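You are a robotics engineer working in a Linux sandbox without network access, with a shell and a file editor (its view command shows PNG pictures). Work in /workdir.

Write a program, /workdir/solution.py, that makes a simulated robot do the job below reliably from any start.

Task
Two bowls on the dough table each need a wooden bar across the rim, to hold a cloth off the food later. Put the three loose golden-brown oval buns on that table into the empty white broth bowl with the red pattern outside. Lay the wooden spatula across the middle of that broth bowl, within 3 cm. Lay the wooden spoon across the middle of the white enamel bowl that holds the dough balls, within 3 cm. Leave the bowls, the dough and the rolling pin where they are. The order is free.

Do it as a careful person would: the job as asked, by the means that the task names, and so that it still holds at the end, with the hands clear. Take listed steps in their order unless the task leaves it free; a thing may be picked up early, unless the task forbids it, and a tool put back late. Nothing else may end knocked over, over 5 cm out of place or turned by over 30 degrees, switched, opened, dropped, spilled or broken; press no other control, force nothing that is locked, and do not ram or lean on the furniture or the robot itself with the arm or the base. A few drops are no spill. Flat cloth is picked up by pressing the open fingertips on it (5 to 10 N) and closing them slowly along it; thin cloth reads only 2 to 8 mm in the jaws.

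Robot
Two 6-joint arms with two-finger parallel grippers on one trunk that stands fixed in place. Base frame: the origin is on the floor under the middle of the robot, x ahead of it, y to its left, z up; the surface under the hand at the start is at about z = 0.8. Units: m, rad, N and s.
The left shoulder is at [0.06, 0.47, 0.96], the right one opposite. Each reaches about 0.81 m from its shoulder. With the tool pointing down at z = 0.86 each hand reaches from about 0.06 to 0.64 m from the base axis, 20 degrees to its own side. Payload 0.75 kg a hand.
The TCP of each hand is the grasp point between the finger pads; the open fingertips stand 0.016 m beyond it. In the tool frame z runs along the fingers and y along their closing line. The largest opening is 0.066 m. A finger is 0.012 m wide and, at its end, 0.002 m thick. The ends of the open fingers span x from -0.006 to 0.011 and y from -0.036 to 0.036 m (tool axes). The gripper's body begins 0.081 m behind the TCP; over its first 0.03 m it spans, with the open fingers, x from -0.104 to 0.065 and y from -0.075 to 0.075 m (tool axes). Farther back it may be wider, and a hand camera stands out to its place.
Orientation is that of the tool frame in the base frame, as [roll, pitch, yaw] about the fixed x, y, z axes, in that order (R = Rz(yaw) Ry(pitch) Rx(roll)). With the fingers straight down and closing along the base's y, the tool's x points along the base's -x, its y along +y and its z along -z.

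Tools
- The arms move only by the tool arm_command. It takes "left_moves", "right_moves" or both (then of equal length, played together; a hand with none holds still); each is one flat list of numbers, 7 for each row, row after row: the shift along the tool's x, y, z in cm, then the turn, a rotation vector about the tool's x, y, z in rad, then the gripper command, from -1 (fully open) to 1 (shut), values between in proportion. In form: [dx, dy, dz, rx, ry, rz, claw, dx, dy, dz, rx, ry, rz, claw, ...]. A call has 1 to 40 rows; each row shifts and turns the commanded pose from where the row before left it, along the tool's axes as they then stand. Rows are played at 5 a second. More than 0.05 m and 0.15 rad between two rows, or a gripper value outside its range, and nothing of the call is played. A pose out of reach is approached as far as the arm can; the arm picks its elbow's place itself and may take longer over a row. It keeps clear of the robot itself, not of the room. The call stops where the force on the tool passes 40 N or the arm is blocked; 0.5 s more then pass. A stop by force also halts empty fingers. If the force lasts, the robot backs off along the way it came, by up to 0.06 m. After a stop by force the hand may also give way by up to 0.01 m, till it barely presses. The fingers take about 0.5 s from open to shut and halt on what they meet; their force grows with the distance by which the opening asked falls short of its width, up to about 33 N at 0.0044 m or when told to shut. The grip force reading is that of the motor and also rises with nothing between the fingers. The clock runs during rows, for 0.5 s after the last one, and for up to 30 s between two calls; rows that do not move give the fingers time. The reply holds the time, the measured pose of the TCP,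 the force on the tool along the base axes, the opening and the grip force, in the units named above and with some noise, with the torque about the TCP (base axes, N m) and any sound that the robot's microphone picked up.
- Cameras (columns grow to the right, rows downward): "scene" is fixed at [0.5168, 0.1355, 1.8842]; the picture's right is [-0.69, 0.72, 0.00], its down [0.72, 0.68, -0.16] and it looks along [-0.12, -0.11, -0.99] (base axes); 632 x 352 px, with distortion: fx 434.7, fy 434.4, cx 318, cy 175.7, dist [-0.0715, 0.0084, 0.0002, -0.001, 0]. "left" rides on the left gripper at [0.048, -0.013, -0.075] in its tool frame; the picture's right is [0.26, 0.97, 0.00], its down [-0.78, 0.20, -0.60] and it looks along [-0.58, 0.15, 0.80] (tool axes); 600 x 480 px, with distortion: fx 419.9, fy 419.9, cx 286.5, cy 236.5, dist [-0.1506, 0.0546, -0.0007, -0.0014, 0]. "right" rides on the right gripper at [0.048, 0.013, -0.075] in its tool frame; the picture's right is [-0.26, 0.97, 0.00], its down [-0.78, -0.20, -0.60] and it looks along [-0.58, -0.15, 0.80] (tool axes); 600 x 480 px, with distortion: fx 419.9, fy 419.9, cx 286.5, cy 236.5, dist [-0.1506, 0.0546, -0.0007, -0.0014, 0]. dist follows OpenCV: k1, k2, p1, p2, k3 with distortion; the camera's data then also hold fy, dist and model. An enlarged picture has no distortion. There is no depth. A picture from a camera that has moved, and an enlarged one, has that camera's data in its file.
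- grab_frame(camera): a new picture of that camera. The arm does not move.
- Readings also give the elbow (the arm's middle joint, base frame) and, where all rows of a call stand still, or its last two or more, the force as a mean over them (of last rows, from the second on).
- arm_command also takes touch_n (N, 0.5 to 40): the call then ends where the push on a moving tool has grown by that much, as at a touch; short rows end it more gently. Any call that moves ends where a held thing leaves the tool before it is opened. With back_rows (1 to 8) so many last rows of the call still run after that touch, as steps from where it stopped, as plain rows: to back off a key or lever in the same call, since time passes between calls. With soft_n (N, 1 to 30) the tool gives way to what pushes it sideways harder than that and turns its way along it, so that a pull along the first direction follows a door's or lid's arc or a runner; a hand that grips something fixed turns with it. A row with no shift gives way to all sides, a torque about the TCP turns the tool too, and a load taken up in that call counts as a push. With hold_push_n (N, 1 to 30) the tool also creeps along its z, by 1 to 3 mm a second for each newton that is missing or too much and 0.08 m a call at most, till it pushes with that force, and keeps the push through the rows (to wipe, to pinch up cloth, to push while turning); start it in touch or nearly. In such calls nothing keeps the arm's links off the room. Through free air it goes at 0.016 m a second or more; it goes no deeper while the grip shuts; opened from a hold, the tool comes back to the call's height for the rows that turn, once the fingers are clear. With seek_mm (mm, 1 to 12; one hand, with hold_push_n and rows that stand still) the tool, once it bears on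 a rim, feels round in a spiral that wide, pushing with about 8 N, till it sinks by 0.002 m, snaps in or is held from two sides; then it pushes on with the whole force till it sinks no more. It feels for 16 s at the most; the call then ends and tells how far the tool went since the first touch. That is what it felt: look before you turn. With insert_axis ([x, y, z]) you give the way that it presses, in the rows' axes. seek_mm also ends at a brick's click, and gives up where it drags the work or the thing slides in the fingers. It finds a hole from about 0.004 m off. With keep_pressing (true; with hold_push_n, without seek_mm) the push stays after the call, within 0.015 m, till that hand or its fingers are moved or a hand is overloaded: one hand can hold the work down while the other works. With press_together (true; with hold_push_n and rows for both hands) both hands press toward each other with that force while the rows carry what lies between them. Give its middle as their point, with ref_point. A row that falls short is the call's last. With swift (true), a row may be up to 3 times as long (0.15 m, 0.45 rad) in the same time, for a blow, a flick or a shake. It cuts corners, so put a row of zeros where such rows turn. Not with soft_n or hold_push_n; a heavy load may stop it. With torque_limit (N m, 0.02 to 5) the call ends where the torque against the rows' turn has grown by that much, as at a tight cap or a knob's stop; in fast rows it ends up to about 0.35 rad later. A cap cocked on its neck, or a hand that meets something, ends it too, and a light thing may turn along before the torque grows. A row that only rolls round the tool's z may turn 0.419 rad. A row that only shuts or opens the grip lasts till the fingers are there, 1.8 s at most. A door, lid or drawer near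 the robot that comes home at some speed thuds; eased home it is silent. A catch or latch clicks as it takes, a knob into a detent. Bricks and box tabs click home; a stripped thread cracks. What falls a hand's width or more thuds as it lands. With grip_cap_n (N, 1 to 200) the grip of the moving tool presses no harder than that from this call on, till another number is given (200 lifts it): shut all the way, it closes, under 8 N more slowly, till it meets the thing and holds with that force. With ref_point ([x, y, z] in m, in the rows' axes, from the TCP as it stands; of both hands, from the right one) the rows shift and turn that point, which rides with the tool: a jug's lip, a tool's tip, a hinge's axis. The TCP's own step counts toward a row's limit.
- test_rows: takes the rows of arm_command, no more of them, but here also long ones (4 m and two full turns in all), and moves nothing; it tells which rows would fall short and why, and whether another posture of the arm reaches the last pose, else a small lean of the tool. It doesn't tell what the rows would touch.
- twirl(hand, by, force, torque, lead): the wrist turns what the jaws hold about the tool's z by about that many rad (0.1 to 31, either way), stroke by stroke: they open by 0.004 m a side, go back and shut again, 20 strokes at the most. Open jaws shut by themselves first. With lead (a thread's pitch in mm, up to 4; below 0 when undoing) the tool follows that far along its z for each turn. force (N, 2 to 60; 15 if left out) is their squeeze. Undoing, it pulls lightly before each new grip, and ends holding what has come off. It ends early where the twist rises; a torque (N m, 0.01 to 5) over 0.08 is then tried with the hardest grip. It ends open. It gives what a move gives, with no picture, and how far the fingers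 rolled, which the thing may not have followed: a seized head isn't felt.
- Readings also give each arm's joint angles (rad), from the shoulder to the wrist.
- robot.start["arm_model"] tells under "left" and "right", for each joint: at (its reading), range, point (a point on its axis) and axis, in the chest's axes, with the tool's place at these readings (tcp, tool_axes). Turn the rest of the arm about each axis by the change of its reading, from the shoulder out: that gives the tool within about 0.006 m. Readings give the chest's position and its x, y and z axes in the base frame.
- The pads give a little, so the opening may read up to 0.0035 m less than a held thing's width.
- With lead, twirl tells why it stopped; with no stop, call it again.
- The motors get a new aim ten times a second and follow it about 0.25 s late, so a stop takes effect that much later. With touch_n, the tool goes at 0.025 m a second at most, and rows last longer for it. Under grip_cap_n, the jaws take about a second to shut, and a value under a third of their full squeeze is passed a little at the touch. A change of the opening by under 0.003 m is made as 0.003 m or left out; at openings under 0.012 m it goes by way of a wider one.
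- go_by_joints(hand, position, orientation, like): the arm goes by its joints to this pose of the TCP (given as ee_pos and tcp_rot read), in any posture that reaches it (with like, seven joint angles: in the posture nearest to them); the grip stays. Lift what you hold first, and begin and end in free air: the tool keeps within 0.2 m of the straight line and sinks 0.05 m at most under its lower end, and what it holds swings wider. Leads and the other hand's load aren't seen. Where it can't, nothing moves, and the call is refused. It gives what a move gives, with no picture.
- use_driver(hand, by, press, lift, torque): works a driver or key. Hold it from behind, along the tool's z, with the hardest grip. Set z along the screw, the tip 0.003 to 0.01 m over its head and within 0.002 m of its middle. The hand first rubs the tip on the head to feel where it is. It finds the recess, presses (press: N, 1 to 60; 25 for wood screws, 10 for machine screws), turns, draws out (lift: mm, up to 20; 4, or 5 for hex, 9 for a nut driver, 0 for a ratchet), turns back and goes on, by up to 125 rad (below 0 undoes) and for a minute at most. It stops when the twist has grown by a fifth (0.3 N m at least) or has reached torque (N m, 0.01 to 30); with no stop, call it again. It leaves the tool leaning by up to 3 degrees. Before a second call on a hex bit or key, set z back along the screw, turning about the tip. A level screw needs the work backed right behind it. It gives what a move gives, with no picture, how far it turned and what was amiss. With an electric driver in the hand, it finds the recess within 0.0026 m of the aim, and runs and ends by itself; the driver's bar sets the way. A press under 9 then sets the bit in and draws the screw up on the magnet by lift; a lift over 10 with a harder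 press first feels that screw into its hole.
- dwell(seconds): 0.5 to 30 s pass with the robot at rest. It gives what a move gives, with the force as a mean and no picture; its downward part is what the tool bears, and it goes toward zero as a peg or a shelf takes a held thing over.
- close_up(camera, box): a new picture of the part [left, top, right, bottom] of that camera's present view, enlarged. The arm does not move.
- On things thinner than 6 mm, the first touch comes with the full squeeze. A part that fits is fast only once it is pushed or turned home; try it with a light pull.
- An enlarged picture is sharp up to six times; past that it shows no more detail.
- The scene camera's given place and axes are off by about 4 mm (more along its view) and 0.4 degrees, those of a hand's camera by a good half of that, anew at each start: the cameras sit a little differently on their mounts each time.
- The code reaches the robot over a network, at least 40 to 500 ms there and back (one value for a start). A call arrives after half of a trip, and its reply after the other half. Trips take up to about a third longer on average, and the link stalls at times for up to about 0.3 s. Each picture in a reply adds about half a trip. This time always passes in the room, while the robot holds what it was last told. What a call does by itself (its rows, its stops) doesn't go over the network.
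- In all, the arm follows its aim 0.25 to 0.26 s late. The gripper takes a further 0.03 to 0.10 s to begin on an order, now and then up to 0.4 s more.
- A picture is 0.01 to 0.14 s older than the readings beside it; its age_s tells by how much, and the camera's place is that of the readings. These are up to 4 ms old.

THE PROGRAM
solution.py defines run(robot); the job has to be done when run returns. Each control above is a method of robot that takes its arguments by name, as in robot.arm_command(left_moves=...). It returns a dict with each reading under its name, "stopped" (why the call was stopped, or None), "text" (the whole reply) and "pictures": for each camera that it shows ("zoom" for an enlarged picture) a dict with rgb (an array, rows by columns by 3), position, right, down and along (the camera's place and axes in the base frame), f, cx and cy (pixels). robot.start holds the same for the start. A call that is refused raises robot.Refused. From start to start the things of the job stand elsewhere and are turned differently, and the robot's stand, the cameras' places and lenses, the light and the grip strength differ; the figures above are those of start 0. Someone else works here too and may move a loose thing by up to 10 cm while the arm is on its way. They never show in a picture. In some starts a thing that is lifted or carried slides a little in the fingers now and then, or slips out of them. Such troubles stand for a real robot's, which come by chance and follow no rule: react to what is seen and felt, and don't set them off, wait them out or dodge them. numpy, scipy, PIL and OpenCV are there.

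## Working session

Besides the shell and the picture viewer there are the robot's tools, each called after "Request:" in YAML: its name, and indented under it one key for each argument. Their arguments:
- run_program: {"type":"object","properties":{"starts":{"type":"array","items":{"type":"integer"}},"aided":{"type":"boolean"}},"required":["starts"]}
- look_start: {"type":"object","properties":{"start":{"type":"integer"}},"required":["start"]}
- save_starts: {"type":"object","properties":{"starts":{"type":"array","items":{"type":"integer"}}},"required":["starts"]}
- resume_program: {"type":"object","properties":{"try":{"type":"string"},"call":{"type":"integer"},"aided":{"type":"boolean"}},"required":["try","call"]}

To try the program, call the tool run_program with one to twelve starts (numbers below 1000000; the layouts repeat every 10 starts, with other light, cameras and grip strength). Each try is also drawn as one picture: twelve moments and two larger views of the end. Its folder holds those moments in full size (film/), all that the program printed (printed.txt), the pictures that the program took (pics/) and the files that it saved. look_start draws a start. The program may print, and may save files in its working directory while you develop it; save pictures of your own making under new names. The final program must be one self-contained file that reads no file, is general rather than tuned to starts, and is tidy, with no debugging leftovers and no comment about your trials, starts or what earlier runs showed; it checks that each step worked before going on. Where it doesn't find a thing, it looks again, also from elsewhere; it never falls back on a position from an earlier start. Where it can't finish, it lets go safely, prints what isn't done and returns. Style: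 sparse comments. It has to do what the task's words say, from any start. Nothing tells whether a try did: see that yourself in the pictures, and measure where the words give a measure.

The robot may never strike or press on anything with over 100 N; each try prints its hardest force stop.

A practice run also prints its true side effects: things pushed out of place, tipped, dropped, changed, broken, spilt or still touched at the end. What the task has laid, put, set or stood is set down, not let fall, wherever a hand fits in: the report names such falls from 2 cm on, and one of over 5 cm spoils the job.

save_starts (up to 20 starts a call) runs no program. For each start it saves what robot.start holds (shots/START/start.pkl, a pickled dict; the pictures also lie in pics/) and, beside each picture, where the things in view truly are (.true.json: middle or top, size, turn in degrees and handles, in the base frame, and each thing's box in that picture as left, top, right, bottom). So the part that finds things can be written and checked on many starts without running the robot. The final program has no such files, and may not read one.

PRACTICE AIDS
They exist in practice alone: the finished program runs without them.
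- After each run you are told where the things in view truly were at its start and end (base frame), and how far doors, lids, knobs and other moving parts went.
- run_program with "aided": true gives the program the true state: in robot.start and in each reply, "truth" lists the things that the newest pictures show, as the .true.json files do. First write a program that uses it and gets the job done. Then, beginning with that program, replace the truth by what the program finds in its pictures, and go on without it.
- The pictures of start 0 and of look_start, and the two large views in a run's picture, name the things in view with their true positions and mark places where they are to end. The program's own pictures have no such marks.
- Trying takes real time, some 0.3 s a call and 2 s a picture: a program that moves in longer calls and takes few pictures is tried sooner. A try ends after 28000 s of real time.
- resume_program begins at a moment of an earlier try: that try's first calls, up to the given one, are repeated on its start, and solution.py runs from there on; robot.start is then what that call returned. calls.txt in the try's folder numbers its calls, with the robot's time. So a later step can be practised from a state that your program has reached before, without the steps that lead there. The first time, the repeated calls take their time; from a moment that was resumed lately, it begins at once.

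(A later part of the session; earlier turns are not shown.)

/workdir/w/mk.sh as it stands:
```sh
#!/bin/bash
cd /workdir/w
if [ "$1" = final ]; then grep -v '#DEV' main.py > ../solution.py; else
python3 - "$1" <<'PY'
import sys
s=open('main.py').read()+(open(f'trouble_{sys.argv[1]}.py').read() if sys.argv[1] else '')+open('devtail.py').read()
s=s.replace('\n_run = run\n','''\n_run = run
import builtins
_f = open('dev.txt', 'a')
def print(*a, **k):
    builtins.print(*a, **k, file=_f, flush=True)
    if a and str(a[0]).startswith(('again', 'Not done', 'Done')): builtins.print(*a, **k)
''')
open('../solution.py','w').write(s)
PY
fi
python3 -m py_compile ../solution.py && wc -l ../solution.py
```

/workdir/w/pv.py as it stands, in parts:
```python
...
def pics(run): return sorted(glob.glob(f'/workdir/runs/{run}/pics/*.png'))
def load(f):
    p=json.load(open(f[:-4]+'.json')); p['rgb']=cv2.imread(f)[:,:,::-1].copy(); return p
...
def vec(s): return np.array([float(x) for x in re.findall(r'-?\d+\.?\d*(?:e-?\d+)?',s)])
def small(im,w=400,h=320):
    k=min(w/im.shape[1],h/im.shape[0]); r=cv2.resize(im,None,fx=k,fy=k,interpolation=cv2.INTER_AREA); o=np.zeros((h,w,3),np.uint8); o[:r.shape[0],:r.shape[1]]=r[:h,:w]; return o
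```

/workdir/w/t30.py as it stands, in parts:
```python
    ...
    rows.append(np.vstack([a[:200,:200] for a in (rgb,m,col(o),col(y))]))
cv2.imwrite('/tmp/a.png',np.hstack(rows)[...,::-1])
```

```bash
cd /workdir; md5sum solution.py; ls runs/014_start315 runs/014_start315/pics | tr '\n' ' '; echo; head -c 1500 runs/014_start315/calls.txt; echo ...; grep -n -i "stopped" runs/014_start315/calls.txt | cut -c1-300; sed -n 135,215p runs/014_start315/calls.txt | cut -c1-170
```

```text
0b6f80665b69433a377682bb7fe7be87  solution.py
runs/014_start315: calls.txt film film.png pics printed.txt solution.py  runs/014_start315/pics: 000_left.json 000_left.png 000_right.json 000_right.png 000_scene.json 000_scene.png 004_scene.json 004_scene.png 005_zoom.json 005_zoom.png 006_zoom.json 006_zoom.png 007_scene.json 007_scene.png 008_zoom.json 008_zoom.png 009_zoom.json 009_zoom.png 013_left.json 013_left.png 015_left.json 015_left.png 029_zoom.json 029_zoom.png 060_scene.json 060_scene.png 061_zoom.json 061_zoom.png 062_zoom.json 062_zoom.png 066_left.json 066_left.png 068_left.json 068_left.png 083_zoom.json 083_zoom.png 107_scene.json 107_scene.png 108_zoom.json 108_zoom.png 109_zoom.json 109_zoom.png 113_left.json 113_left.png 115_left.json 115_left.png 131_zoom.json 131_zoom.png 154_scene.json 154_scene.png 155_zoom.json 155_zoom.png 156_scene.json 156_scene.png 157_zoom.json 157_zoom.png 158_zoom.json 158_zoom.png 161_left.json 161_left.png 164_left.json 164_left.png 167_scene.json 167_scene.png 168_zoom.json 168_zoom.png 169_zoom.json 169_zoom.png 170_zoom.json 170_zoom.png 171_zoom.json 171_zoom.png 172_zoom.json 172_zoom.png 173_zoom.json 173_zoom.png 174_zoom.json 174_zoom.png 177_left.json 177_left.png 181_right.json 181_right.png 184_right.json 184_right.png 198_zoom.json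 198_zoom.png 211_scene.json 211_scene.png 212_zoom.json 212_zoom.png 213_zoom.json 213_zoom.png 214_zoom.json 214_zoom.png 215_zoom.json 215_zoom.png 216_zoom.json 216_zoom.png 217_zoom.json 217_zoom.png 218_zoom.json 218_zoom.png 221_left.json 221_left.png 225_left.json 225_left.png 227_left.json 227_left.png 242_scene.json 242_scene.png 243_zoom.json 243_zoom.png 244_zoom.json 244_zoom.png 245_zoom.json 245_zoom.png 246_zoom.json 246_zoom.png 247_zoom.json 247_zoom.png 248_zoom.json 248_zoom.png 249_zoom.json 249_zoom.png 251_left.json 251_left.png 256_left.json 256_left.png 258_left.json 258_left.png 272_zoom.json 272_zoom.png 291_scene.json 291_scene.png 292_zoom.json 292_zoom.png 293_zoom.json 293_zoom.png 
1 2.9 s arm_command
2 5.9 s arm_command
3 6.2 s grab_frame
4 7.9 s close_up
5 8.4 s close_up
6 8.9 s grab_frame
7 9.4 s close_up
8 9.8 s close_up
9 12.4 s arm_command
10 14.2 s arm_command
11 14.4 s grab_frame
12 15.9 s arm_command
13 16.2 s grab_frame
14 17.7 s arm_command
15 18.7 s arm_command
16 19.8 s arm_command
17 20.8 s arm_command
18 22.0 s arm_command
19 25.8 s arm_command
20 28.4 s arm_command
21 31.1 s arm_command
22 32.5 s arm_command
23 33.5 s arm_command
24 33.8 s close_up
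25 34.9 s arm_command
26 36.1 s arm_command
27 37.3 s arm_command
28 38.3 s arm_command
29 39.3 s arm_command
30 40.3 s arm_command
31 41.2 s arm_command
32 42.3 s arm_command
33 43.3 s arm_command
34 44.2 s arm_command
35 45.2 s arm_command
36 46.2 s arm_command
37 47.2 s arm_command
38 48.2 s arm_command
39 49.1 s arm_command
40 50.1 s arm_command
41 51.1 s arm_command
42 52.1 s arm_command
43 53.1 s arm_command
44 54.0 s arm_command
45 56.0 s arm_command
46 58.0 s arm_command
47 59.0 s arm_command
48 60.7 s arm_command
49 64.0 s arm_command
50 64.3 s grab_frame
51 64.8 s close_up
52 65.3 s close_up
53 68.2 s arm_command
54 70.1 s arm_command
55 70.3 s grab_frame
56 72.0 s arm_command
57 72.3 s grab_frame
58 73.8 s arm_command
59 75.1 s arm_command
60 76.0 s arm_command
61 77.0 s arm_command
62 78.3 s arm_command
63 79.2 s arm_command
64 82.9 s arm_command
65 85.2 s arm_command
66 87.8 s arm_command
67 89.2 s arm_command
68 90.2 s arm_command
69 90.4 s close_up
70 91.5 s arm_command
71 92.8 ...
135 176.8 s arm_command
136 178.8 s arm_command
137 179.1 s grab_frame
138 180.6 s arm_command
139 180.9 s grab_frame
140 183.1 s arm_command
141 186.0 s arm_command
142 186.4 s grab_frame
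143 188.1 s close_up
144 188.7 s close_up
145 189.2 s close_up
146 189.8 s close_up
147 190.3 s close_up
148 192.3 s close_up
149 194.4 s close_up
150 199.4 s arm_command
151 199.7 s grab_frame
152 202.8 s arm_command
153 207.5 s arm_command
154 209.5 s arm_command
155 209.7 s grab_frame
156 211.5 s arm_command
157 211.8 s grab_frame
158 213.3 s arm_command
159 214.3 s arm_command
160 215.3 s arm_command
161 216.3 s arm_command
162 217.2 s arm_command
163 218.2 s arm_command
164 219.2 s arm_command
165 220.5 s arm_command
166 222.4 s arm_command
167 225.0 s arm_command
168 228.4 s arm_command
169 229.8 s arm_command
170 230.1 s close_up
171 232.6 s arm_command
172 233.6 s arm_command
173 234.7 s arm_command
174 235.6 s arm_command
175 236.7 s arm_command
176 237.6 s arm_command
177 238.8 s arm_command
178 239.8 s arm_command
179 241.9 s arm_command
180 243.8 s arm_command
181 247.7 s arm_command
182 247.9 s grab_frame
183 249.6 s close_up
184 250.1 s close_up
185 250.7 s close_up
186 251.2 s close_up
187 251.8 s close_up
188 253.9 s close_up
189 256.2 s close_up
190 261.1 s arm_command
191 261.4 s grab_frame
192 264.5 s arm_command
193 269.8 s arm_command
194 271.8 s arm_command
195 272.0 s grab_frame
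196 273.8 s arm_command
197 274.1 s grab_frame
198 275.6 s arm_command
199 276.6 s arm_command
200 277.6 s arm_command
201 278.5 s arm_command
202 279.5 s arm_command
203 281.0 s arm_command
204 282.0 s arm_command
205 283.1 s arm_command
206 284.7 s arm_command
207 286.6 s arm_command
208 288.2 s arm_command
209 292.0 s arm_command
210 292.3 s grab_frame
211 294.2 s close_up
212 294.7 s close_up
213 295.2 s close_up
214 295.9 s close_up
215 296.4 s close_up
```

View /workdir/runs/014_start315/film.png

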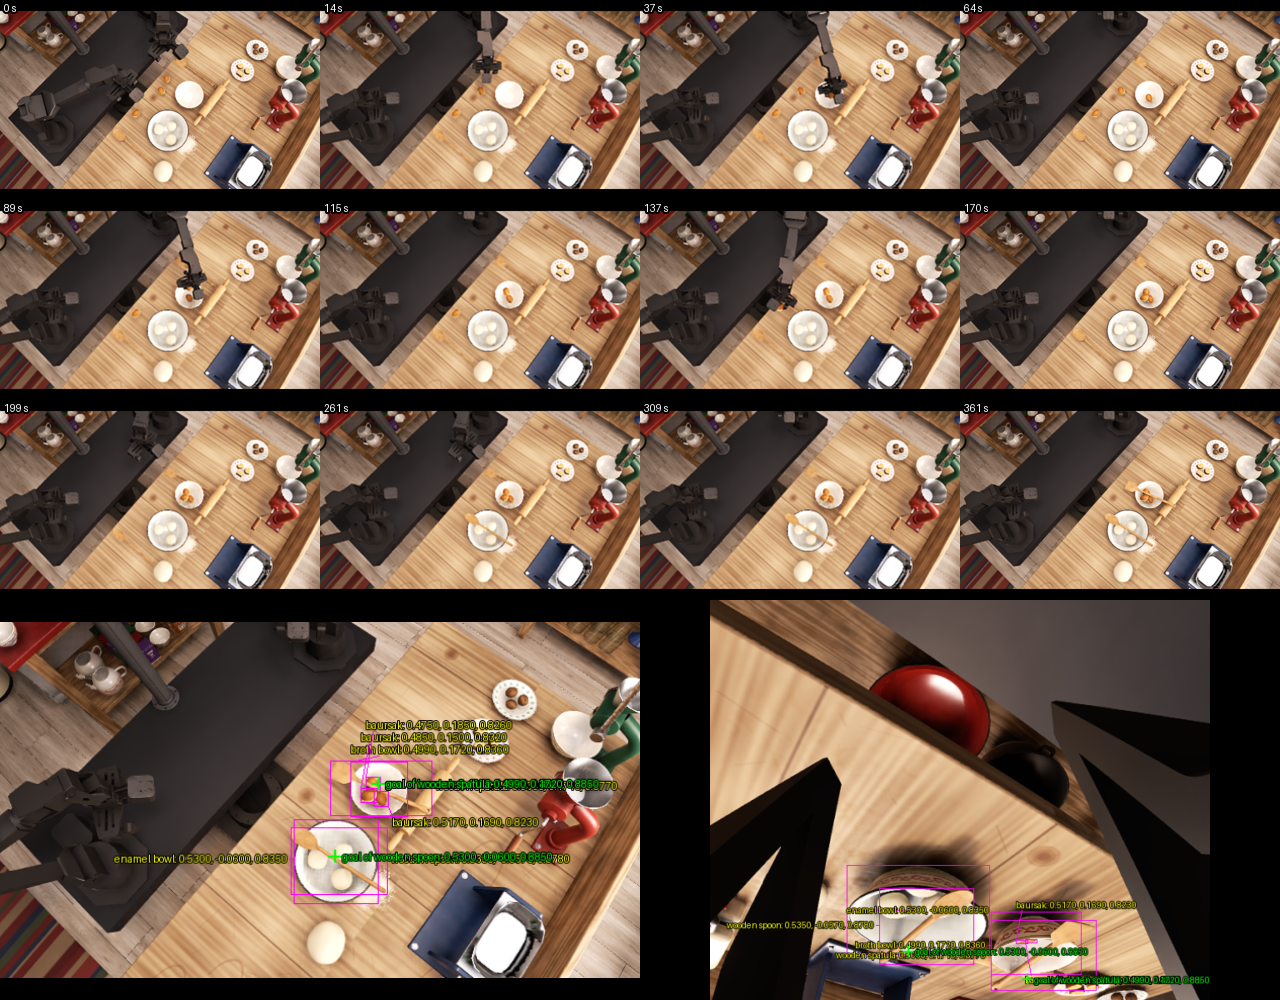

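```bash
cd /workdir/w && python3 - <<'E'
from pv import *
R='/workdir/runs/014_start315/pics/'
N=['157_zoom','164_left','211_scene','218_zoom','221_left','225_left','227_left','251_left','258_left']
ims=[]
for n in N:
    im=small(load(R+n+'.png')['rgb'],520,400); cv2.putText(im,n,(5,20),0,.7,(0,255,255),2); ims.append(im)
cv2.imwrite('/tmp/a.png',np.vstack([np.hstack(ims[i:i+3]) for i in (0,3,6)])[...,::-1])
E
```

```text
(no output)
```

View /tmp/a.png

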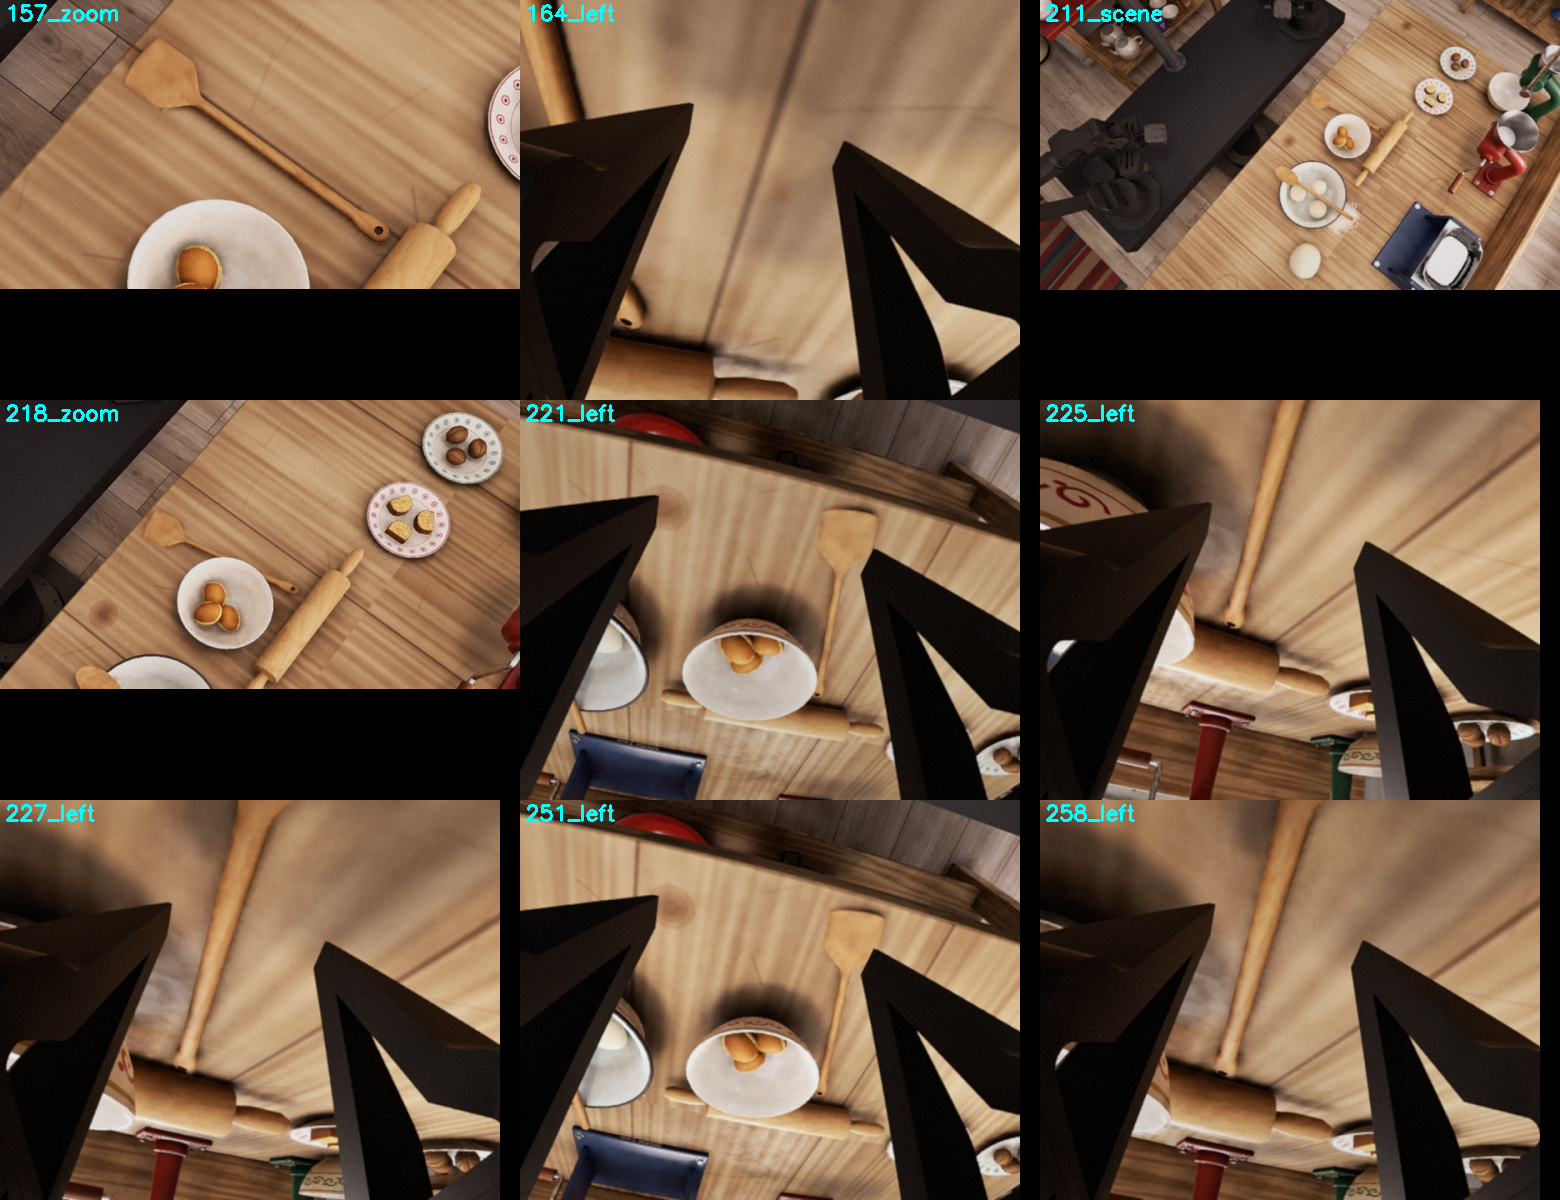

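```bash
cd /workdir/w && cp ../solution.py final_v14.py && cp main.py main_v14.py && ./mk.sh
```

```text
862 ../solution.py
```

Request:
run_program:
  starts: [315,316,314]
  aided: true

```text
start 315: the program ran to its end; ended at 278 s after 207 calls; force stops 0; side effects: none; picture: runs/015_start315/film.png
truly, at the start (base frame, m): baursak middle [0.328, 0.182, 0.814], turned -44.0 degrees; broth bowl middle [0.499, 0.172, 0.836], turned -175.0 degrees; baursak middle [0.325, -0.095, 0.814], turned -96.0 degrees; baursak middle [0.351, 0.102, 0.814], turned -27.0 degrees; wooden spoon middle [0.438, -0.248, 0.808], turned -180.0 degrees; enamel bowl middle [0.53, -0.06, 0.835], turned 90.0 degrees; wooden spatula middle [0.44, 0.332, 0.806], turned -180.0 degrees; chilled dough ball middle [0.487, -0.085, 0.821], turned 90.0 degrees; chilled dough ball middle [0.53, -0.025, 0.82], turned 90.0 degrees; chilled dough ball middle [0.573, -0.085, 0.822], turned 90.0 degrees; rolling pin middle [0.625, 0.24, 0.824], turned -90.0 degrees
truly, at the end (base frame, m): baursak middle [0.516, 0.168, 0.822], turned -24.0 degrees; broth bowl middle [0.499, 0.173, 0.836], turned -175.0 degrees; baursak middle [0.475, 0.154, 0.829], turned 36.0 degrees; baursak middle [0.478, 0.194, 0.826], turned -20.0 degrees; wooden spoon middle [0.537, -0.057, 0.878], turned -175.0 degrees; enamel bowl middle [0.53, -0.06, 0.835], turned 90.0 degrees; wooden spatula middle [0.507, 0.167, 0.877], turned 179.0 degrees
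truly, parts that move: rusk mill crank turns from 0 (shut) to 360 (open) degrees: 0 at the start, 0 to 0 on the way, 0 at the end; wafer iron switch turns from -12 (shut) to 12 (open) degrees: -12 at the start, -12 to -12 on the way, -12 at the end; dough roller crank turns from 0 (shut) to 360 (open) degrees: -0 at the start, -0 to -0 on the way, -0 at the end
Done.

start 316: the program ran to its end; ended at 231 s after 218 calls; force stops 0; side effects: none; picture: runs/015_start316/film.png
truly, at the start (base frame, m): baursak middle [0.323, 0.166, 0.814], turned -169.0 degrees; broth bowl middle [0.5, 0.11, 0.836], turned 90.0 degrees; baursak middle [0.311, -0.054, 0.814], turned 3.0 degrees; baursak middle [0.347, 0.04, 0.814], turned -88.0 degrees; wooden spoon middle [0.412, -0.298, 0.808], turned 180.0 degrees; enamel bowl middle [0.53, -0.11, 0.835], turned 90.0 degrees; wooden spatula middle [0.42, 0.316, 0.806], turned -180.0 degrees; chilled dough ball middle [0.487, -0.135, 0.821], turned 90.0 degrees; chilled dough ball middle [0.53, -0.075, 0.82], turned 90.0 degrees; chilled dough ball middle [0.573, -0.135, 0.822], turned 90.0 degrees; rolling pin middle [0.625, 0.19, 0.824], turned -90.0 degrees; lump of dough middle [0.646, -0.293, 0.821]
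truly, at the end (base frame, m): baursak middle [0.516, 0.1, 0.823], turned 153.0 degrees; broth bowl middle [0.5, 0.11, 0.836], turned 90.0 degrees; baursak middle [0.505, 0.136, 0.832], turned 0.0 degrees; baursak middle [0.472, 0.118, 0.829], turned -20.0 degrees; wooden spoon middle [0.535, -0.106, 0.878], turned -172.0 degrees; enamel bowl middle [0.53, -0.11, 0.835], turned 90.0 degrees; wooden spatula middle [0.507, 0.106, 0.877], turned 175.0 degrees
truly, parts that move: rusk mill crank turns from 0 (shut) to 360 (open) degrees: 0 at the start, 0 to 0 on the way, 0 at the end; wafer iron switch turns from -12 (shut) to 12 (open) degrees: -12 at the start, -12 to -12 on the way, -12 at the end; dough roller crank turns from 0 (shut) to 360 (open) degrees: -0 at the start, -0 to -0 on the way, -0 at the end
Done.

start 314: the program ran to its end; ended at 235 s after 201 calls; force stops 0; side effects: none; picture: runs/015_start314/film.png
truly, at the start (base frame, m): baursak middle [0.405, 0.182, 0.814], turned -14.0 degrees; broth bowl middle [0.55, 0.11, 0.836], turned 90.0 degrees; baursak middle [0.34, 0.049, 0.814], turned 90.0 degrees; baursak middle [0.357, 0.115, 0.814], turned -172.0 degrees; wooden spoon middle [0.587, -0.39, 0.808], turned -180.0 degrees; enamel bowl middle [0.58, -0.11, 0.835], turned 90.0 degrees; wooden spatula middle [0.47, 0.311, 0.806], turned -180.0 degrees; chilled dough ball middle [0.537, -0.135, 0.821], turned 90.0 degrees; chilled dough ball middle [0.58, -0.075, 0.82], turned 90.0 degrees; chilled dough ball middle [0.623, -0.135, 0.822], turned 90.0 degrees
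truly, at the end (base frame, m): baursak middle [0.555, 0.092, 0.823], turned -69.0 degrees; broth bowl middle [0.543, 0.108, 0.836], turned 87.0 degrees; baursak middle [0.522, 0.085, 0.833], turned 140.0 degrees; baursak middle [0.528, 0.125, 0.823], turned 73.0 degrees; wooden spoon middle [0.585, -0.109, 0.878], turned -175.0 degrees; enamel bowl middle [0.58, -0.11, 0.835], turned 90.0 degrees; wooden spatula middle [0.547, 0.105, 0.877], turned 177.0 degrees
truly, parts that move: rusk mill crank turns from 0 (shut) to 360 (open) degrees: 0 at the start, 0 to 0 on the way, 0 at the end; wafer iron switch turns from -12 (shut) to 12 (open) degrees: -12 at the start, -12 to -12 on the way, -12 at the end; wafer iron lid turns from 0 (shut) to 100 (open) degrees: -0 at the start, -0 to -0 on the way, -0 at the end; dough roller crank turns from 0 (shut) to 360 (open) degrees: -0 at the start, -0 to -0 on the way, -0 at the end
Done.
```

```bash
cd /workdir && sed -n 195,209p runs/014_start315/calls.txt && cat > solution.py <<'E'
def run(robot):
    s = robot.start
    print({k: s[k] for k in ("t", "left_ee_pos", "left_tcp_rot", "left_contact_force", "left_grip_width", "left_grip_force", "stopped") if k in s})
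    r = robot.grab_frame(camera="left")
    print([(t["name"], t["centre"], t.get("yaw")) for t in r.get("truth", []) if "spat" in t["name"] or "broth" in t["name"]])
    robot.close_up(camera="scene", box=[280, 60, 460, 220])
E
```

```text
195 272.0 s grab_frame
196 273.8 s arm_command
197 274.1 s grab_frame
198 275.6 s arm_command
199 276.6 s arm_command
200 277.6 s arm_command
201 278.5 s arm_command
202 279.5 s arm_command
203 281.0 s arm_command
204 282.0 s arm_command
205 283.1 s arm_command
206 284.7 s arm_command
207 286.6 s arm_command
208 288.2 s arm_command
209 292.0 s arm_command
```

Request:
resume_program:
  try: "014_start315"
  call: 202
  aided: true

```text
start 315: the program ran to its end; ended at 280 s after 2 calls; force stops 0; side effects: none; picture: runs/016_start315/film.png
truly, at the start (base frame, m): baursak middle [0.328, 0.182, 0.814], turned -44.0 degrees; broth bowl middle [0.499, 0.172, 0.836], turned -175.0 degrees; baursak middle [0.325, -0.095, 0.814], turned -96.0 degrees; baursak middle [0.351, 0.102, 0.814], turned -27.0 degrees; wooden spoon middle [0.438, -0.248, 0.808], turned -180.0 degrees; enamel bowl middle [0.53, -0.06, 0.835], turned 90.0 degrees; wooden spatula middle [0.44, 0.332, 0.806], turned -180.0 degrees; chilled dough ball middle [0.487, -0.085, 0.821], turned 90.0 degrees; chilled dough ball middle [0.53, -0.025, 0.82], turned 90.0 degrees; chilled dough ball middle [0.573, -0.085, 0.822], turned 90.0 degrees; rolling pin middle [0.625, 0.24, 0.824], turned -90.0 degrees
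truly, at the end (base frame, m): baursak middle [0.517, 0.169, 0.823], turned -23.0 degrees; broth bowl middle [0.499, 0.172, 0.836], turned -175.0 degrees; baursak middle [0.485, 0.15, 0.832], turned -121.0 degrees; baursak middle [0.475, 0.185, 0.827], turned -36.0 degrees; wooden spoon middle [0.535, -0.057, 0.878], turned -174.0 degrees; enamel bowl middle [0.53, -0.06, 0.835], turned 90.0 degrees; wooden spatula middle [0.436, 0.259, 0.806], turned -168.0 degrees; rolling pin middle [0.625, 0.24, 0.824], turned -90.0 degrees; chilled dough ball middle [0.53, -0.025, 0.82], turned 90.0 degrees; chilled dough ball middle [0.487, -0.085, 0.821], turned 90.0 degrees; rusk middle [0.66, 0.502, 0.813], turned 0.0 degrees; rusk middle [0.635, 0.544, 0.813], turned -120.0 degrees; saucer middle [0.66, 0.53, 0.809], turned -90.0 degrees; chilled dough ball middle [0.573, -0.085, 0.822], turned 90.0 degrees; rusk middle [0.684, 0.545, 0.813], turned 120.0 degrees
truly, parts that move: rusk mill crank turns from 0 (shut) to 360 (open) degrees: 0 at the start, 0 to 0 on the way, 0 at the end; wafer iron switch turns from -12 (shut) to 12 (open) degrees: -12 at the start, -12 to -12 on the way, -12 at the end; dough roller crank turns from 0 (shut) to 360 (open) degrees: -0 at the start, -0 to -0 on the way, -0 at the end
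{'t': 279.5, 'left_ee_pos': [0.4103, 0.2615, 0.8184], 'left_tcp_rot': [-3.14, 0.393, -2.915], 'left_contact_force': [-1.4, 0.1, 8.0], 'left_grip_width': 0.0466, 'left_grip_force': 0.2, 'stopped': None}
[('broth bowl', [0.499, 0.172, 0.836], -175.0), ('wooden spatula', [0.436, 0.259, 0.806], -168.0)]
```

Request:
resume_program:
  try: "014_start315"
  call: 203
  aided: true

```text
start 315: the program ran to its end; ended at 282 s after 2 calls; force stops 0; side effects: none; picture: runs/017_start315/film.png
truly, at the start (base frame, m): baursak middle [0.328, 0.182, 0.814], turned -44.0 degrees; broth bowl middle [0.499, 0.172, 0.836], turned -175.0 degrees; baursak middle [0.325, -0.095, 0.814], turned -96.0 degrees; baursak middle [0.351, 0.102, 0.814], turned -27.0 degrees; wooden spoon middle [0.438, -0.248, 0.808], turned -180.0 degrees; enamel bowl middle [0.53, -0.06, 0.835], turned 90.0 degrees; wooden spatula middle [0.44, 0.332, 0.806], turned -180.0 degrees; chilled dough ball middle [0.487, -0.085, 0.821], turned 90.0 degrees; chilled dough ball middle [0.53, -0.025, 0.82], turned 90.0 degrees; chilled dough ball middle [0.573, -0.085, 0.822], turned 90.0 degrees; rolling pin middle [0.625, 0.24, 0.824], turned -90.0 degrees
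truly, at the end (base frame, m): baursak middle [0.517, 0.169, 0.823], turned -23.0 degrees; broth bowl middle [0.499, 0.172, 0.836], turned -175.0 degrees; baursak middle [0.485, 0.15, 0.832], turned -121.0 degrees; baursak middle [0.475, 0.185, 0.827], turned -36.0 degrees; wooden spoon middle [0.535, -0.057, 0.878], turned -174.0 degrees; enamel bowl middle [0.53, -0.06, 0.835], turned 90.0 degrees; wooden spatula middle [0.436, 0.259, 0.806], turned -168.0 degrees; rolling pin middle [0.625, 0.24, 0.824], turned -90.0 degrees; chilled dough ball middle [0.53, -0.025, 0.82], turned 90.0 degrees; chilled dough ball middle [0.487, -0.085, 0.821], turned 90.0 degrees; rusk middle [0.66, 0.502, 0.813], turned 0.0 degrees; rusk middle [0.635, 0.544, 0.813], turned -120.0 degrees; saucer middle [0.66, 0.53, 0.809], turned -90.0 degrees; chilled dough ball middle [0.573, -0.085, 0.822], turned 90.0 degrees; rusk middle [0.684, 0.545, 0.813], turned 120.0 degrees
{'t': 281.0, 'left_ee_pos': [0.4107, 0.2624, 0.8181], 'left_tcp_rot': [-3.14, 0.396, -2.908], 'left_contact_force': [-6.4, 0.1, 21.3], 'left_grip_width': 0.0449, 'left_grip_force': 2.8, 'stopped': None}
[('broth bowl', [0.499, 0.172, 0.836], -175.0), ('wooden spatula', [0.436, 0.259, 0.806], -168.0)]
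```

Request:
resume_program:
  try: "014_start315"
  call: 204
  aided: true

```text
start 315: the program ran to its end; ended at 283 s after 2 calls; force stops 0; side effects: none; picture: runs/018_start315/film.png
truly, at the start (base frame, m): baursak middle [0.328, 0.182, 0.814], turned -44.0 degrees; broth bowl middle [0.499, 0.172, 0.836], turned -175.0 degrees; baursak middle [0.325, -0.095, 0.814], turned -96.0 degrees; baursak middle [0.351, 0.102, 0.814], turned -27.0 degrees; wooden spoon middle [0.438, -0.248, 0.808], turned -180.0 degrees; enamel bowl middle [0.53, -0.06, 0.835], turned 90.0 degrees; wooden spatula middle [0.44, 0.332, 0.806], turned -180.0 degrees; chilled dough ball middle [0.487, -0.085, 0.821], turned 90.0 degrees; chilled dough ball middle [0.53, -0.025, 0.82], turned 90.0 degrees; chilled dough ball middle [0.573, -0.085, 0.822], turned 90.0 degrees; rolling pin middle [0.625, 0.24, 0.824], turned -90.0 degrees
truly, at the end (base frame, m): baursak middle [0.517, 0.169, 0.823], turned -23.0 degrees; broth bowl middle [0.499, 0.172, 0.836], turned -175.0 degrees; baursak middle [0.485, 0.15, 0.832], turned -121.0 degrees; baursak middle [0.475, 0.185, 0.827], turned -36.0 degrees; wooden spoon middle [0.535, -0.057, 0.878], turned -174.0 degrees; enamel bowl middle [0.53, -0.06, 0.835], turned 90.0 degrees; wooden spatula middle [0.436, 0.259, 0.806], turned -168.0 degrees; rolling pin middle [0.625, 0.24, 0.824], turned -90.0 degrees; chilled dough ball middle [0.53, -0.025, 0.82], turned 90.0 degrees; chilled dough ball middle [0.487, -0.085, 0.821], turned 90.0 degrees; rusk middle [0.66, 0.502, 0.813], turned 0.0 degrees; rusk middle [0.635, 0.544, 0.813], turned -120.0 degrees; saucer middle [0.66, 0.53, 0.809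], turned -90.0 degrees; chilled dough ball middle [0.573, -0.085, 0.822], turned 90.0 degrees; rusk middle [0.684, 0.545, 0.813], turned 120.0 degrees
{'t': 282.0, 'left_ee_pos': [0.4106, 0.2625, 0.8181], 'left_tcp_rot': [-3.14, 0.396, -2.908], 'left_contact_force': [-3.7, 0.2, 14.7], 'left_grip_width': 0.0449, 'left_grip_force': 2.3, 'stopped': None}
[('broth bowl', [0.499, 0.172, 0.836], -175.0), ('wooden spatula', [0.436, 0.259, 0.806], -168.0)]
```

Request:
resume_program:
  try: "014_start315"
  call: 205
  aided: true

```text
start 315: the program ran to its end; ended at 284 s after 2 calls; force stops 1, the hardest at 40 N; side effects: none; picture: runs/019_start315/film.png
truly, at the start (base frame, m): baursak middle [0.328, 0.182, 0.814], turned -44.0 degrees; broth bowl middle [0.499, 0.172, 0.836], turned -175.0 degrees; baursak middle [0.325, -0.095, 0.814], turned -96.0 degrees; baursak middle [0.351, 0.102, 0.814], turned -27.0 degrees; wooden spoon middle [0.438, -0.248, 0.808], turned -180.0 degrees; enamel bowl middle [0.53, -0.06, 0.835], turned 90.0 degrees; wooden spatula middle [0.44, 0.332, 0.806], turned -180.0 degrees; chilled dough ball middle [0.487, -0.085, 0.821], turned 90.0 degrees; chilled dough ball middle [0.53, -0.025, 0.82], turned 90.0 degrees; chilled dough ball middle [0.573, -0.085, 0.822], turned 90.0 degrees; rolling pin middle [0.625, 0.24, 0.824], turned -90.0 degrees
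truly, at the end (base frame, m): baursak middle [0.517, 0.169, 0.823], turned -23.0 degrees; broth bowl middle [0.499, 0.172, 0.836], turned -175.0 degrees; baursak middle [0.485, 0.15, 0.832], turned -121.0 degrees; baursak middle [0.475, 0.185, 0.827], turned -36.0 degrees; wooden spoon middle [0.535, -0.057, 0.878], turned -174.0 degrees; enamel bowl middle [0.53, -0.06, 0.835], turned 90.0 degrees; wooden spatula middle [0.436, 0.262, 0.806], turned -168.0 degrees; rolling pin middle [0.625, 0.24, 0.824], turned -90.0 degrees; chilled dough ball middle [0.53, -0.025, 0.82], turned 90.0 degrees; rusk middle [0.66, 0.502, 0.813], turned 0.0 degrees; chilled dough ball middle [0.487, -0.085, 0.821], turned 90.0 degrees; rusk middle [0.635, 0.544, 0.813], turned -120.0 degrees; saucer middle [0.66, 0.53, 0.809], turned -90.0 degrees; chilled dough ball middle [0.573, -0.085, 0.822], turned 90.0 degrees; rusk middle [0.684, 0.545, 0.813], turned 120.0 degrees
{'t': 283.1, 'left_ee_pos': [0.4107, 0.2643, 0.818], 'left_tcp_rot': [3.14, 0.396, -2.908], 'left_contact_force': [-2.3, 3.8, -2.3], 'left_grip_width': 0.0248, 'left_grip_force': 0.0, 'stopped': 'stopped in row 1 (left hand): the force on the tool passed its limit at 40 N (the readings are from after the stop); the commanded pose is now the measured one'}
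[('broth bowl', [0.499, 0.172, 0.836], -175.0), ('wooden spatula', [0.436, 0.262, 0.806], -168.0)]
```

```bash
cd /workdir/w && cp final_v14.py ../solution.py && python3 - <<'E'
import re,glob
from pv import vec
for d in sorted(glob.glob('/workdir/runs/01[0235]_*')):
    L=[l for l in open(d+'/dev.txt') if re.match(r'\s+#\d+ t=',l)]
    for i,l in enumerate(L):
        if "'grip_cap_n': 200" in l:
            o=[]
            for k in L[i-6:i+1]:
                m=re.match(r'\s+#(\d+) t=\S+ (\w) n=\d+ d=(\d+) \[(.*?)\] F \[(.*?)\]',k)
                o.append(f"{vec(m[4])[2]*1000-800:5.1f}/{vec(m[5])[2]:5.1f}")
            print(d[-12:],m[2],' '.join(o))
E
```

```text
010_start107 l  27.7/  6.2  24.0/  6.1  20.3/  6.1  16.5/  8.0  16.3/ 20.7  16.3/ 10.0  16.1/  9.0
010_start107 r  28.3/  4.2  24.8/  5.3  20.5/  6.5  18.7/  8.5  18.5/ 12.8  18.6/  7.2  18.6/  4.6
/010_start21 l  28.6/  7.6  24.2/  6.3  19.8/  6.9  16.8/  7.7  16.5/ 20.4  16.5/ 13.0  16.4/  8.9
/010_start21 l  29.6/  6.2  26.0/  6.3  21.1/  6.9  17.0/  6.5  16.5/ 18.6  16.5/ 12.8  16.0/ 13.4
/010_start21 r  28.9/  5.3  26.2/  5.8  23.2/  5.7  20.7/ 11.0  20.3/ 16.9  20.3/  7.0  20.7/  3.1
/010_start21 r  29.5/  5.7  26.2/  6.4  23.3/  5.7  20.7/  9.6  20.6/ 20.7  20.1/  9.6  19.9/  7.1
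/010_start23 l  28.2/  6.3  24.5/  7.4  20.8/  6.1  17.3/ 10.3  17.2/ 16.8  17.1/  6.3  16.6/  6.6
/010_start23 r  42.1/  6.2  25.6/  5.6  25.9/  4.8  23.1/  5.1  23.0/ 16.1  22.6/  6.2  22.8/  5.4
/010_start27 l  26.2/  7.0  22.0/  6.4  17.4/  6.8  16.4/ 17.3  16.2/ 27.6  16.2/ 15.8  16.1/ 11.7
/010_start27 r  28.5/  5.6  24.8/  5.4  20.5/  4.7  18.7/ 10.6  18.4/ 16.3  18.4/ 10.9  18.4/  6.9
/010_start32 l  28.5/  7.3  25.0/  6.9  20.5/  6.5  16.8/  6.9  16.0/ 16.0  15.9/  9.3  16.0/  4.0
/010_start32 r  25.4/  5.4  25.1/  4.7  21.7/  5.7  19.1/ 12.0  18.8/ 29.3  18.8/ 11.0  18.7/  4.5
/010_start39 l  51.6/  6.8  23.9/  2.9  23.1/  3.1  20.5/  4.6  19.3/ 10.0  19.3/  4.0  19.4/  3.5
/010_start39 r  41.1/  4.2  26.7/  5.2  23.5/  6.1  19.6/  6.4  19.0/ 11.3  19.0/  4.6  19.3/  3.2
/010_start39 r 112.3/ -0.5  99.3/ -0.9 100.0/  3.5  94.1/  3.2  93.3/  3.6  93.1/  1.9  92.9/  0.8
/012_start52 l  27.5/  6.1  24.0/  6.7  18.9/  6.2  16.1/ 10.4  15.9/ 20.8  15.9/ 12.5  16.0/ 10.6
/012_start52 r  27.2/  5.2  24.5/  4.8  21.1/  6.5  19.3/  7.3  19.0/ 17.9  18.9/  5.7  18.7/  5.3
/012_start55 l  26.1/  7.6  22.4/  6.5  18.4/  6.3  16.3/ 13.4  16.1/ 21.5  16.1/ 13.7  15.9/ 13.9
/012_start55 r  27.5/  3.9  25.1/  4.1  21.4/  4.8  17.5/  5.3  17.0/ 10.4  16.9/  4.6  16.9/  3.4
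/012_start59 r  27.2/  5.4  25.1/  5.9  21.5/  4.9  19.8/ 10.8  19.6/ 15.4  19.5/  6.2  19.3/  4.9
/012_start59 l  27.3/  3.9  25.2/  3.6  21.9/  4.4  18.5/  5.1  18.3/ 14.0  18.3/  8.7  18.2/  5.4
013_start200 r  27.8/  4.2  25.6/  5.5  21.6/  4.9  18.4/  5.7  18.1/ 16.5  17.9/  7.5  17.9/  5.1
013_start200 l  27.4/  6.8  22.9/  5.9  18.8/  6.3  16.7/ 14.3  16.6/ 23.4  16.5/ 15.8  16.6/ 11.8
013_start200 r  25.8/  6.0  23.5/  6.2  19.7/  7.1  18.1/ 13.1  17.9/ 22.5  17.9/ 10.9  17.9/  8.4
013_start201 l  28.4/  6.7  23.7/  7.3  19.7/  7.0  16.7/ 10.2  16.4/ 21.9  16.5/ 13.3  16.1/ 14.4
013_start201 r  25.9/  6.0  26.3/  5.6  23.6/  6.5  20.7/  4.7  20.3/ 12.5  20.0/  5.3  20.4/  3.8
013_start202 l  27.1/  5.9  23.4/  6.6  19.8/  6.6  16.2/  7.5  15.9/ 21.8  15.9/ 12.7  16.0/  9.5
013_start202 r  26.5/  5.6  26.6/  5.5  23.1/  6.0  20.5/  6.3  19.2/  6.6  19.1/  3.0  19.0/  2.8
013_start203 l  27.6/  5.0  23.9/  6.6  20.1/  6.7  17.1/  9.6  16.9/ 17.9  16.9/ 11.7  16.3/  8.7
013_start203 r  41.1/  4.8  26.7/  4.7  26.6/  4.7  23.9/  8.3  24.1/ 17.5  23.2/  5.6  23.7/  4.7
013_start204 r  28.7/  5.4  25.6/  4.9  22.6/  4.6  19.2/  6.6  18.8/ 11.5  18.8/  5.9  18.7/  2.2
013_start204 l  29.0/  5.9  26.4/  4.8  23.9/  5.9  20.3/  6.0  19.0/ 13.0  19.0/  4.8  19.0/  4.1
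013_start205 l  27.6/  6.5  24.9/  6.2  20.4/  7.5  16.7/  6.1  16.4/ 16.6  16.3/ 10.7  16.1/  7.4
013_start205 r  27.4/  4.8  24.7/  4.1  21.8/  4.6  18.1/  5.3  17.0/ 11.6  16.9/  5.4  17.0/  1.9
013_start206 l  27.8/  3.2  25.2/  4.7  21.4/  5.4  18.0/  5.0  17.4/ 15.7  17.4/  7.9  17.3/  6.9
013_start206 r  27.0/  3.6  25.1/  4.5  22.4/  5.8  19.5/  7.3  19.3/ 16.4  19.3/  8.5  19.4/  5.4
013_start207 l  27.5/  6.9  23.5/  7.3  19.1/  5.8  16.4/ 12.9  16.3/ 22.0  16.3/ 12.6  16.2/  7.7
013_start207 r  26.3/  5.5  24.5/  5.0  21.2/  5.6  19.2/  8.8  18.9/ 14.5  19.0/  6.5  19.2/  3.5
013_start208 l  24.4/  4.6  21.0/  4.6  17.6/  5.5  16.1/ 12.0  15.9/ 22.4  16.0/ 14.6  15.6/ 11.2
013_start208 r  28.8/  5.1  26.3/  4.6  22.2/  4.5  17.9/  7.4  18.0/ 14.4  17.8/  4.2  17.7/  7.3
013_start208 r  27.1/  6.0  23.3/  5.1  19.7/  5.1  17.8/ 10.2  17.8/ 16.4  17.8/  6.4  18.0/  4.4
013_start209 l  27.1/  5.0  25.1/  5.5  22.8/  4.8  19.5/  5.9  19.3/ 15.4  19.3/  9.1  18.4/  4.9
013_start209 r  31.0/  4.3  28.4/  5.2  24.6/  6.0  20.6/  5.3  19.6/  7.3  19.5/  3.6  19.6/  3.4
015_start314 l  27.1/  4.1  24.3/  5.4  20.6/  5.1  18.7/  8.8  18.8/ 16.0  18.9/  6.2  18.9/  4.9
015_start314 r  29.2/  4.3  26.2/  4.2  23.4/  5.2  19.2/  4.7  18.9/ 10.8  18.9/  3.9  18.8/  4.5
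015_start315 l  27.5/  6.5  22.4/  6.7  19.3/  6.1  16.3/ 10.1  16.2/ 18.1  16.1/ 11.4  16.2/ 10.9
015_start315 r  25.7/  4.8  22.9/  4.5  19.4/  5.7  17.2/  5.6  17.0/ 16.0  17.0/  5.2  17.2/  6.2
015_start316 l  25.3/  4.4  22.7/  5.1  19.6/  4.5  17.8/ 13.2  17.7/ 23.7  17.8/ 10.3  18.0/  5.3
015_start316 r  27.9/  3.8  25.5/  4.6  22.1/  5.2  19.2/  5.8  19.0/ 17.7  19.0/ 10.0  19.1/  6.5
```

```bash
cd /workdir/w && python3 - <<'E'
import re,glob,numpy as np
from pv import vec
rows=[]
for d in sorted(glob.glob('/workdir/runs/01[0235]_*')):
    S=[]
    for l in open(d+'/dev.txt'):
        m=re.match(r'\s+#(\d+) t=\S+ (\w) n=(\d+) d=(\d+) \[(.*?)\] F \[(.*?)\] w (\S+)',l)
        if m: S.append((int(m[1]),m[2],int(m[3]),int(m[4]),vec(m[5])[2]*1000-800,vec(m[6])[2],float(m[7])))
    for a,b,c in zip(S,S[1:],S[2:]):
        if b[3] in (3,4,5,8) and b[2]<=3 and a[1]==b[1] and b[4]<a[4]+.5 and b[5]-a[5]>3 and a[3]<=8:
            rows.append((b[5]-a[5],b[3]-(a[4]-b[4]),b[4]-c[4],c[5]-b[5],b[4],b[6],a[5],d[-8:],b[0],c[3]))
rows.sort()
print('jumps after which the hand still sank >1.2mm')
for r in rows:
    if r[2]>1.2 and r[9]<=8: print(np.round(r[:7],3),r[7:])
print(len(rows))
E
python3 - <<'E'
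import sys; sys.path.insert(0,'/workdir/w')
from pv import *
F=pics('014_start316'); print([f.split('/')[-1][:-4] for f in F][20:])
E
```

```text
jumps after which the hand still sank >1.2mm
[  3.1    0.7    2.7    0.8  105.     0.01   2.  ] ('start315', 155, 3)
[ 3.1   -0.6    2.7   -1.3   72.8    0.037  4.8  ] ('_start59', 151, 3)
[  3.1    1.3    2.2    0.8  109.6    0.01   2.8 ] ('_start21', 162, 3)
[ 3.8    1.4    1.6    1.8   97.5    0.037 -1.8  ] ('start201', 73, 3)
[  3.9    2.9    1.7    3.1  111.3    0.01  -1.1 ] ('_start21', 161, 3)
[  3.9    3.3    3.     1.5  111.3    0.01  -2.1 ] ('start316', 198, 3)
[ 4.2    1.3    8.8   -0.8   92.6    0.036  2.   ] ('_start21', 23, 8)
[  4.3     1.9     2.4     0.8   104.5     0.037   0.9  ] ('start209', 72, 3)
[ 4.3    2.9    8.3   -0.2   94.8    0.037  2.2  ] ('start201', 26, 8)
[ 4.5    0.3    6.8   -0.3   97.7    0.036  1.9  ] ('start204', 25, 8)
[ 4.5    1.5    2.1    0.6   98.3    0.036  1.8  ] ('_start59', 24, 3)
[ 4.5    1.8    8.    -0.9   96.9    0.037  2.1  ] ('_start21', 64, 8)
[ 4.6    1.4    8.     0.1   86.6    0.038  1.   ] ('start316', 117, 8)
[ 4.7    2.     7.4    0.1   84.8    0.036  1.   ] ('_start23', 68, 8)
[  4.9    1.3    2.4    0.   112.4    0.01   0.9 ] ('start201', 158, 3)
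[ 5.     1.4    3.1    0.1   97.2    0.043 -0.1  ] ('start208', 25, 3)
[ 5.3    2.1    2.9    0.5   97.9    0.038 -0.8  ] ('start206', 71, 3)
[ 5.9    0.8    7.2    0.5   96.3    0.038 -0.7  ] ('start205', 25, 8)
[  6.5    2.5    3.2   -2.3  112.9    0.01  -0.5 ] ('_start32', 140, 3)
[ 7.     2.7    1.9    0.8   98.     0.037 -2.2  ] ('_start55', 140, 3)
[  7.3    2.6    2.1    0.4  109.3    0.01  -2.1 ] ('start206', 166, 3)
124
['110_zoom', '113_left', '116_left', '128_zoom', '149_scene', '150_zoom', '151_scene', '152_zoom', '153_zoom', '156_left', '159_left', '173_zoom', '192_scene', '193_zoom', '194_zoom', '197_right', '199_right', '203_scene', '204_zoom', '205_zoom', '206_zoom', '207_zoom', '208_zoom', '209_zoom', '210_zoom', '213_left', '216_left', '220_right', '223_right', '225_scene', '226_zoom', '227_zoom', '228_zoom', '229_zoom', '230_zoom', '231_zoom', '232_zoom', '234_left', '238_left', '241_right', '247_right', '249_right', '262_zoom', '278_scene', '279_zoom', '280_zoom', '281_zoom']
```

```bash
cd /workdir/w && python3 - <<'E'
from pv import *
R='/workdir/runs/014_start316/pics/'
N=['194_zoom','199_right','203_scene','208_zoom','220_right','223_right','225_scene','241_right','249_right']
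ims=[]
for n in N:
    im=small(load(R+n+'.png')['rgb'],520,400); cv2.putText(im,n,(5,20),0,.7,(0,255,255),2); ims.append(im)
cv2.imwrite('/tmp/a.png',np.vstack([np.hstack(ims[i:i+3]) for i in (0,3,6)])[...,::-1])
E
```

```text
(no output)
```

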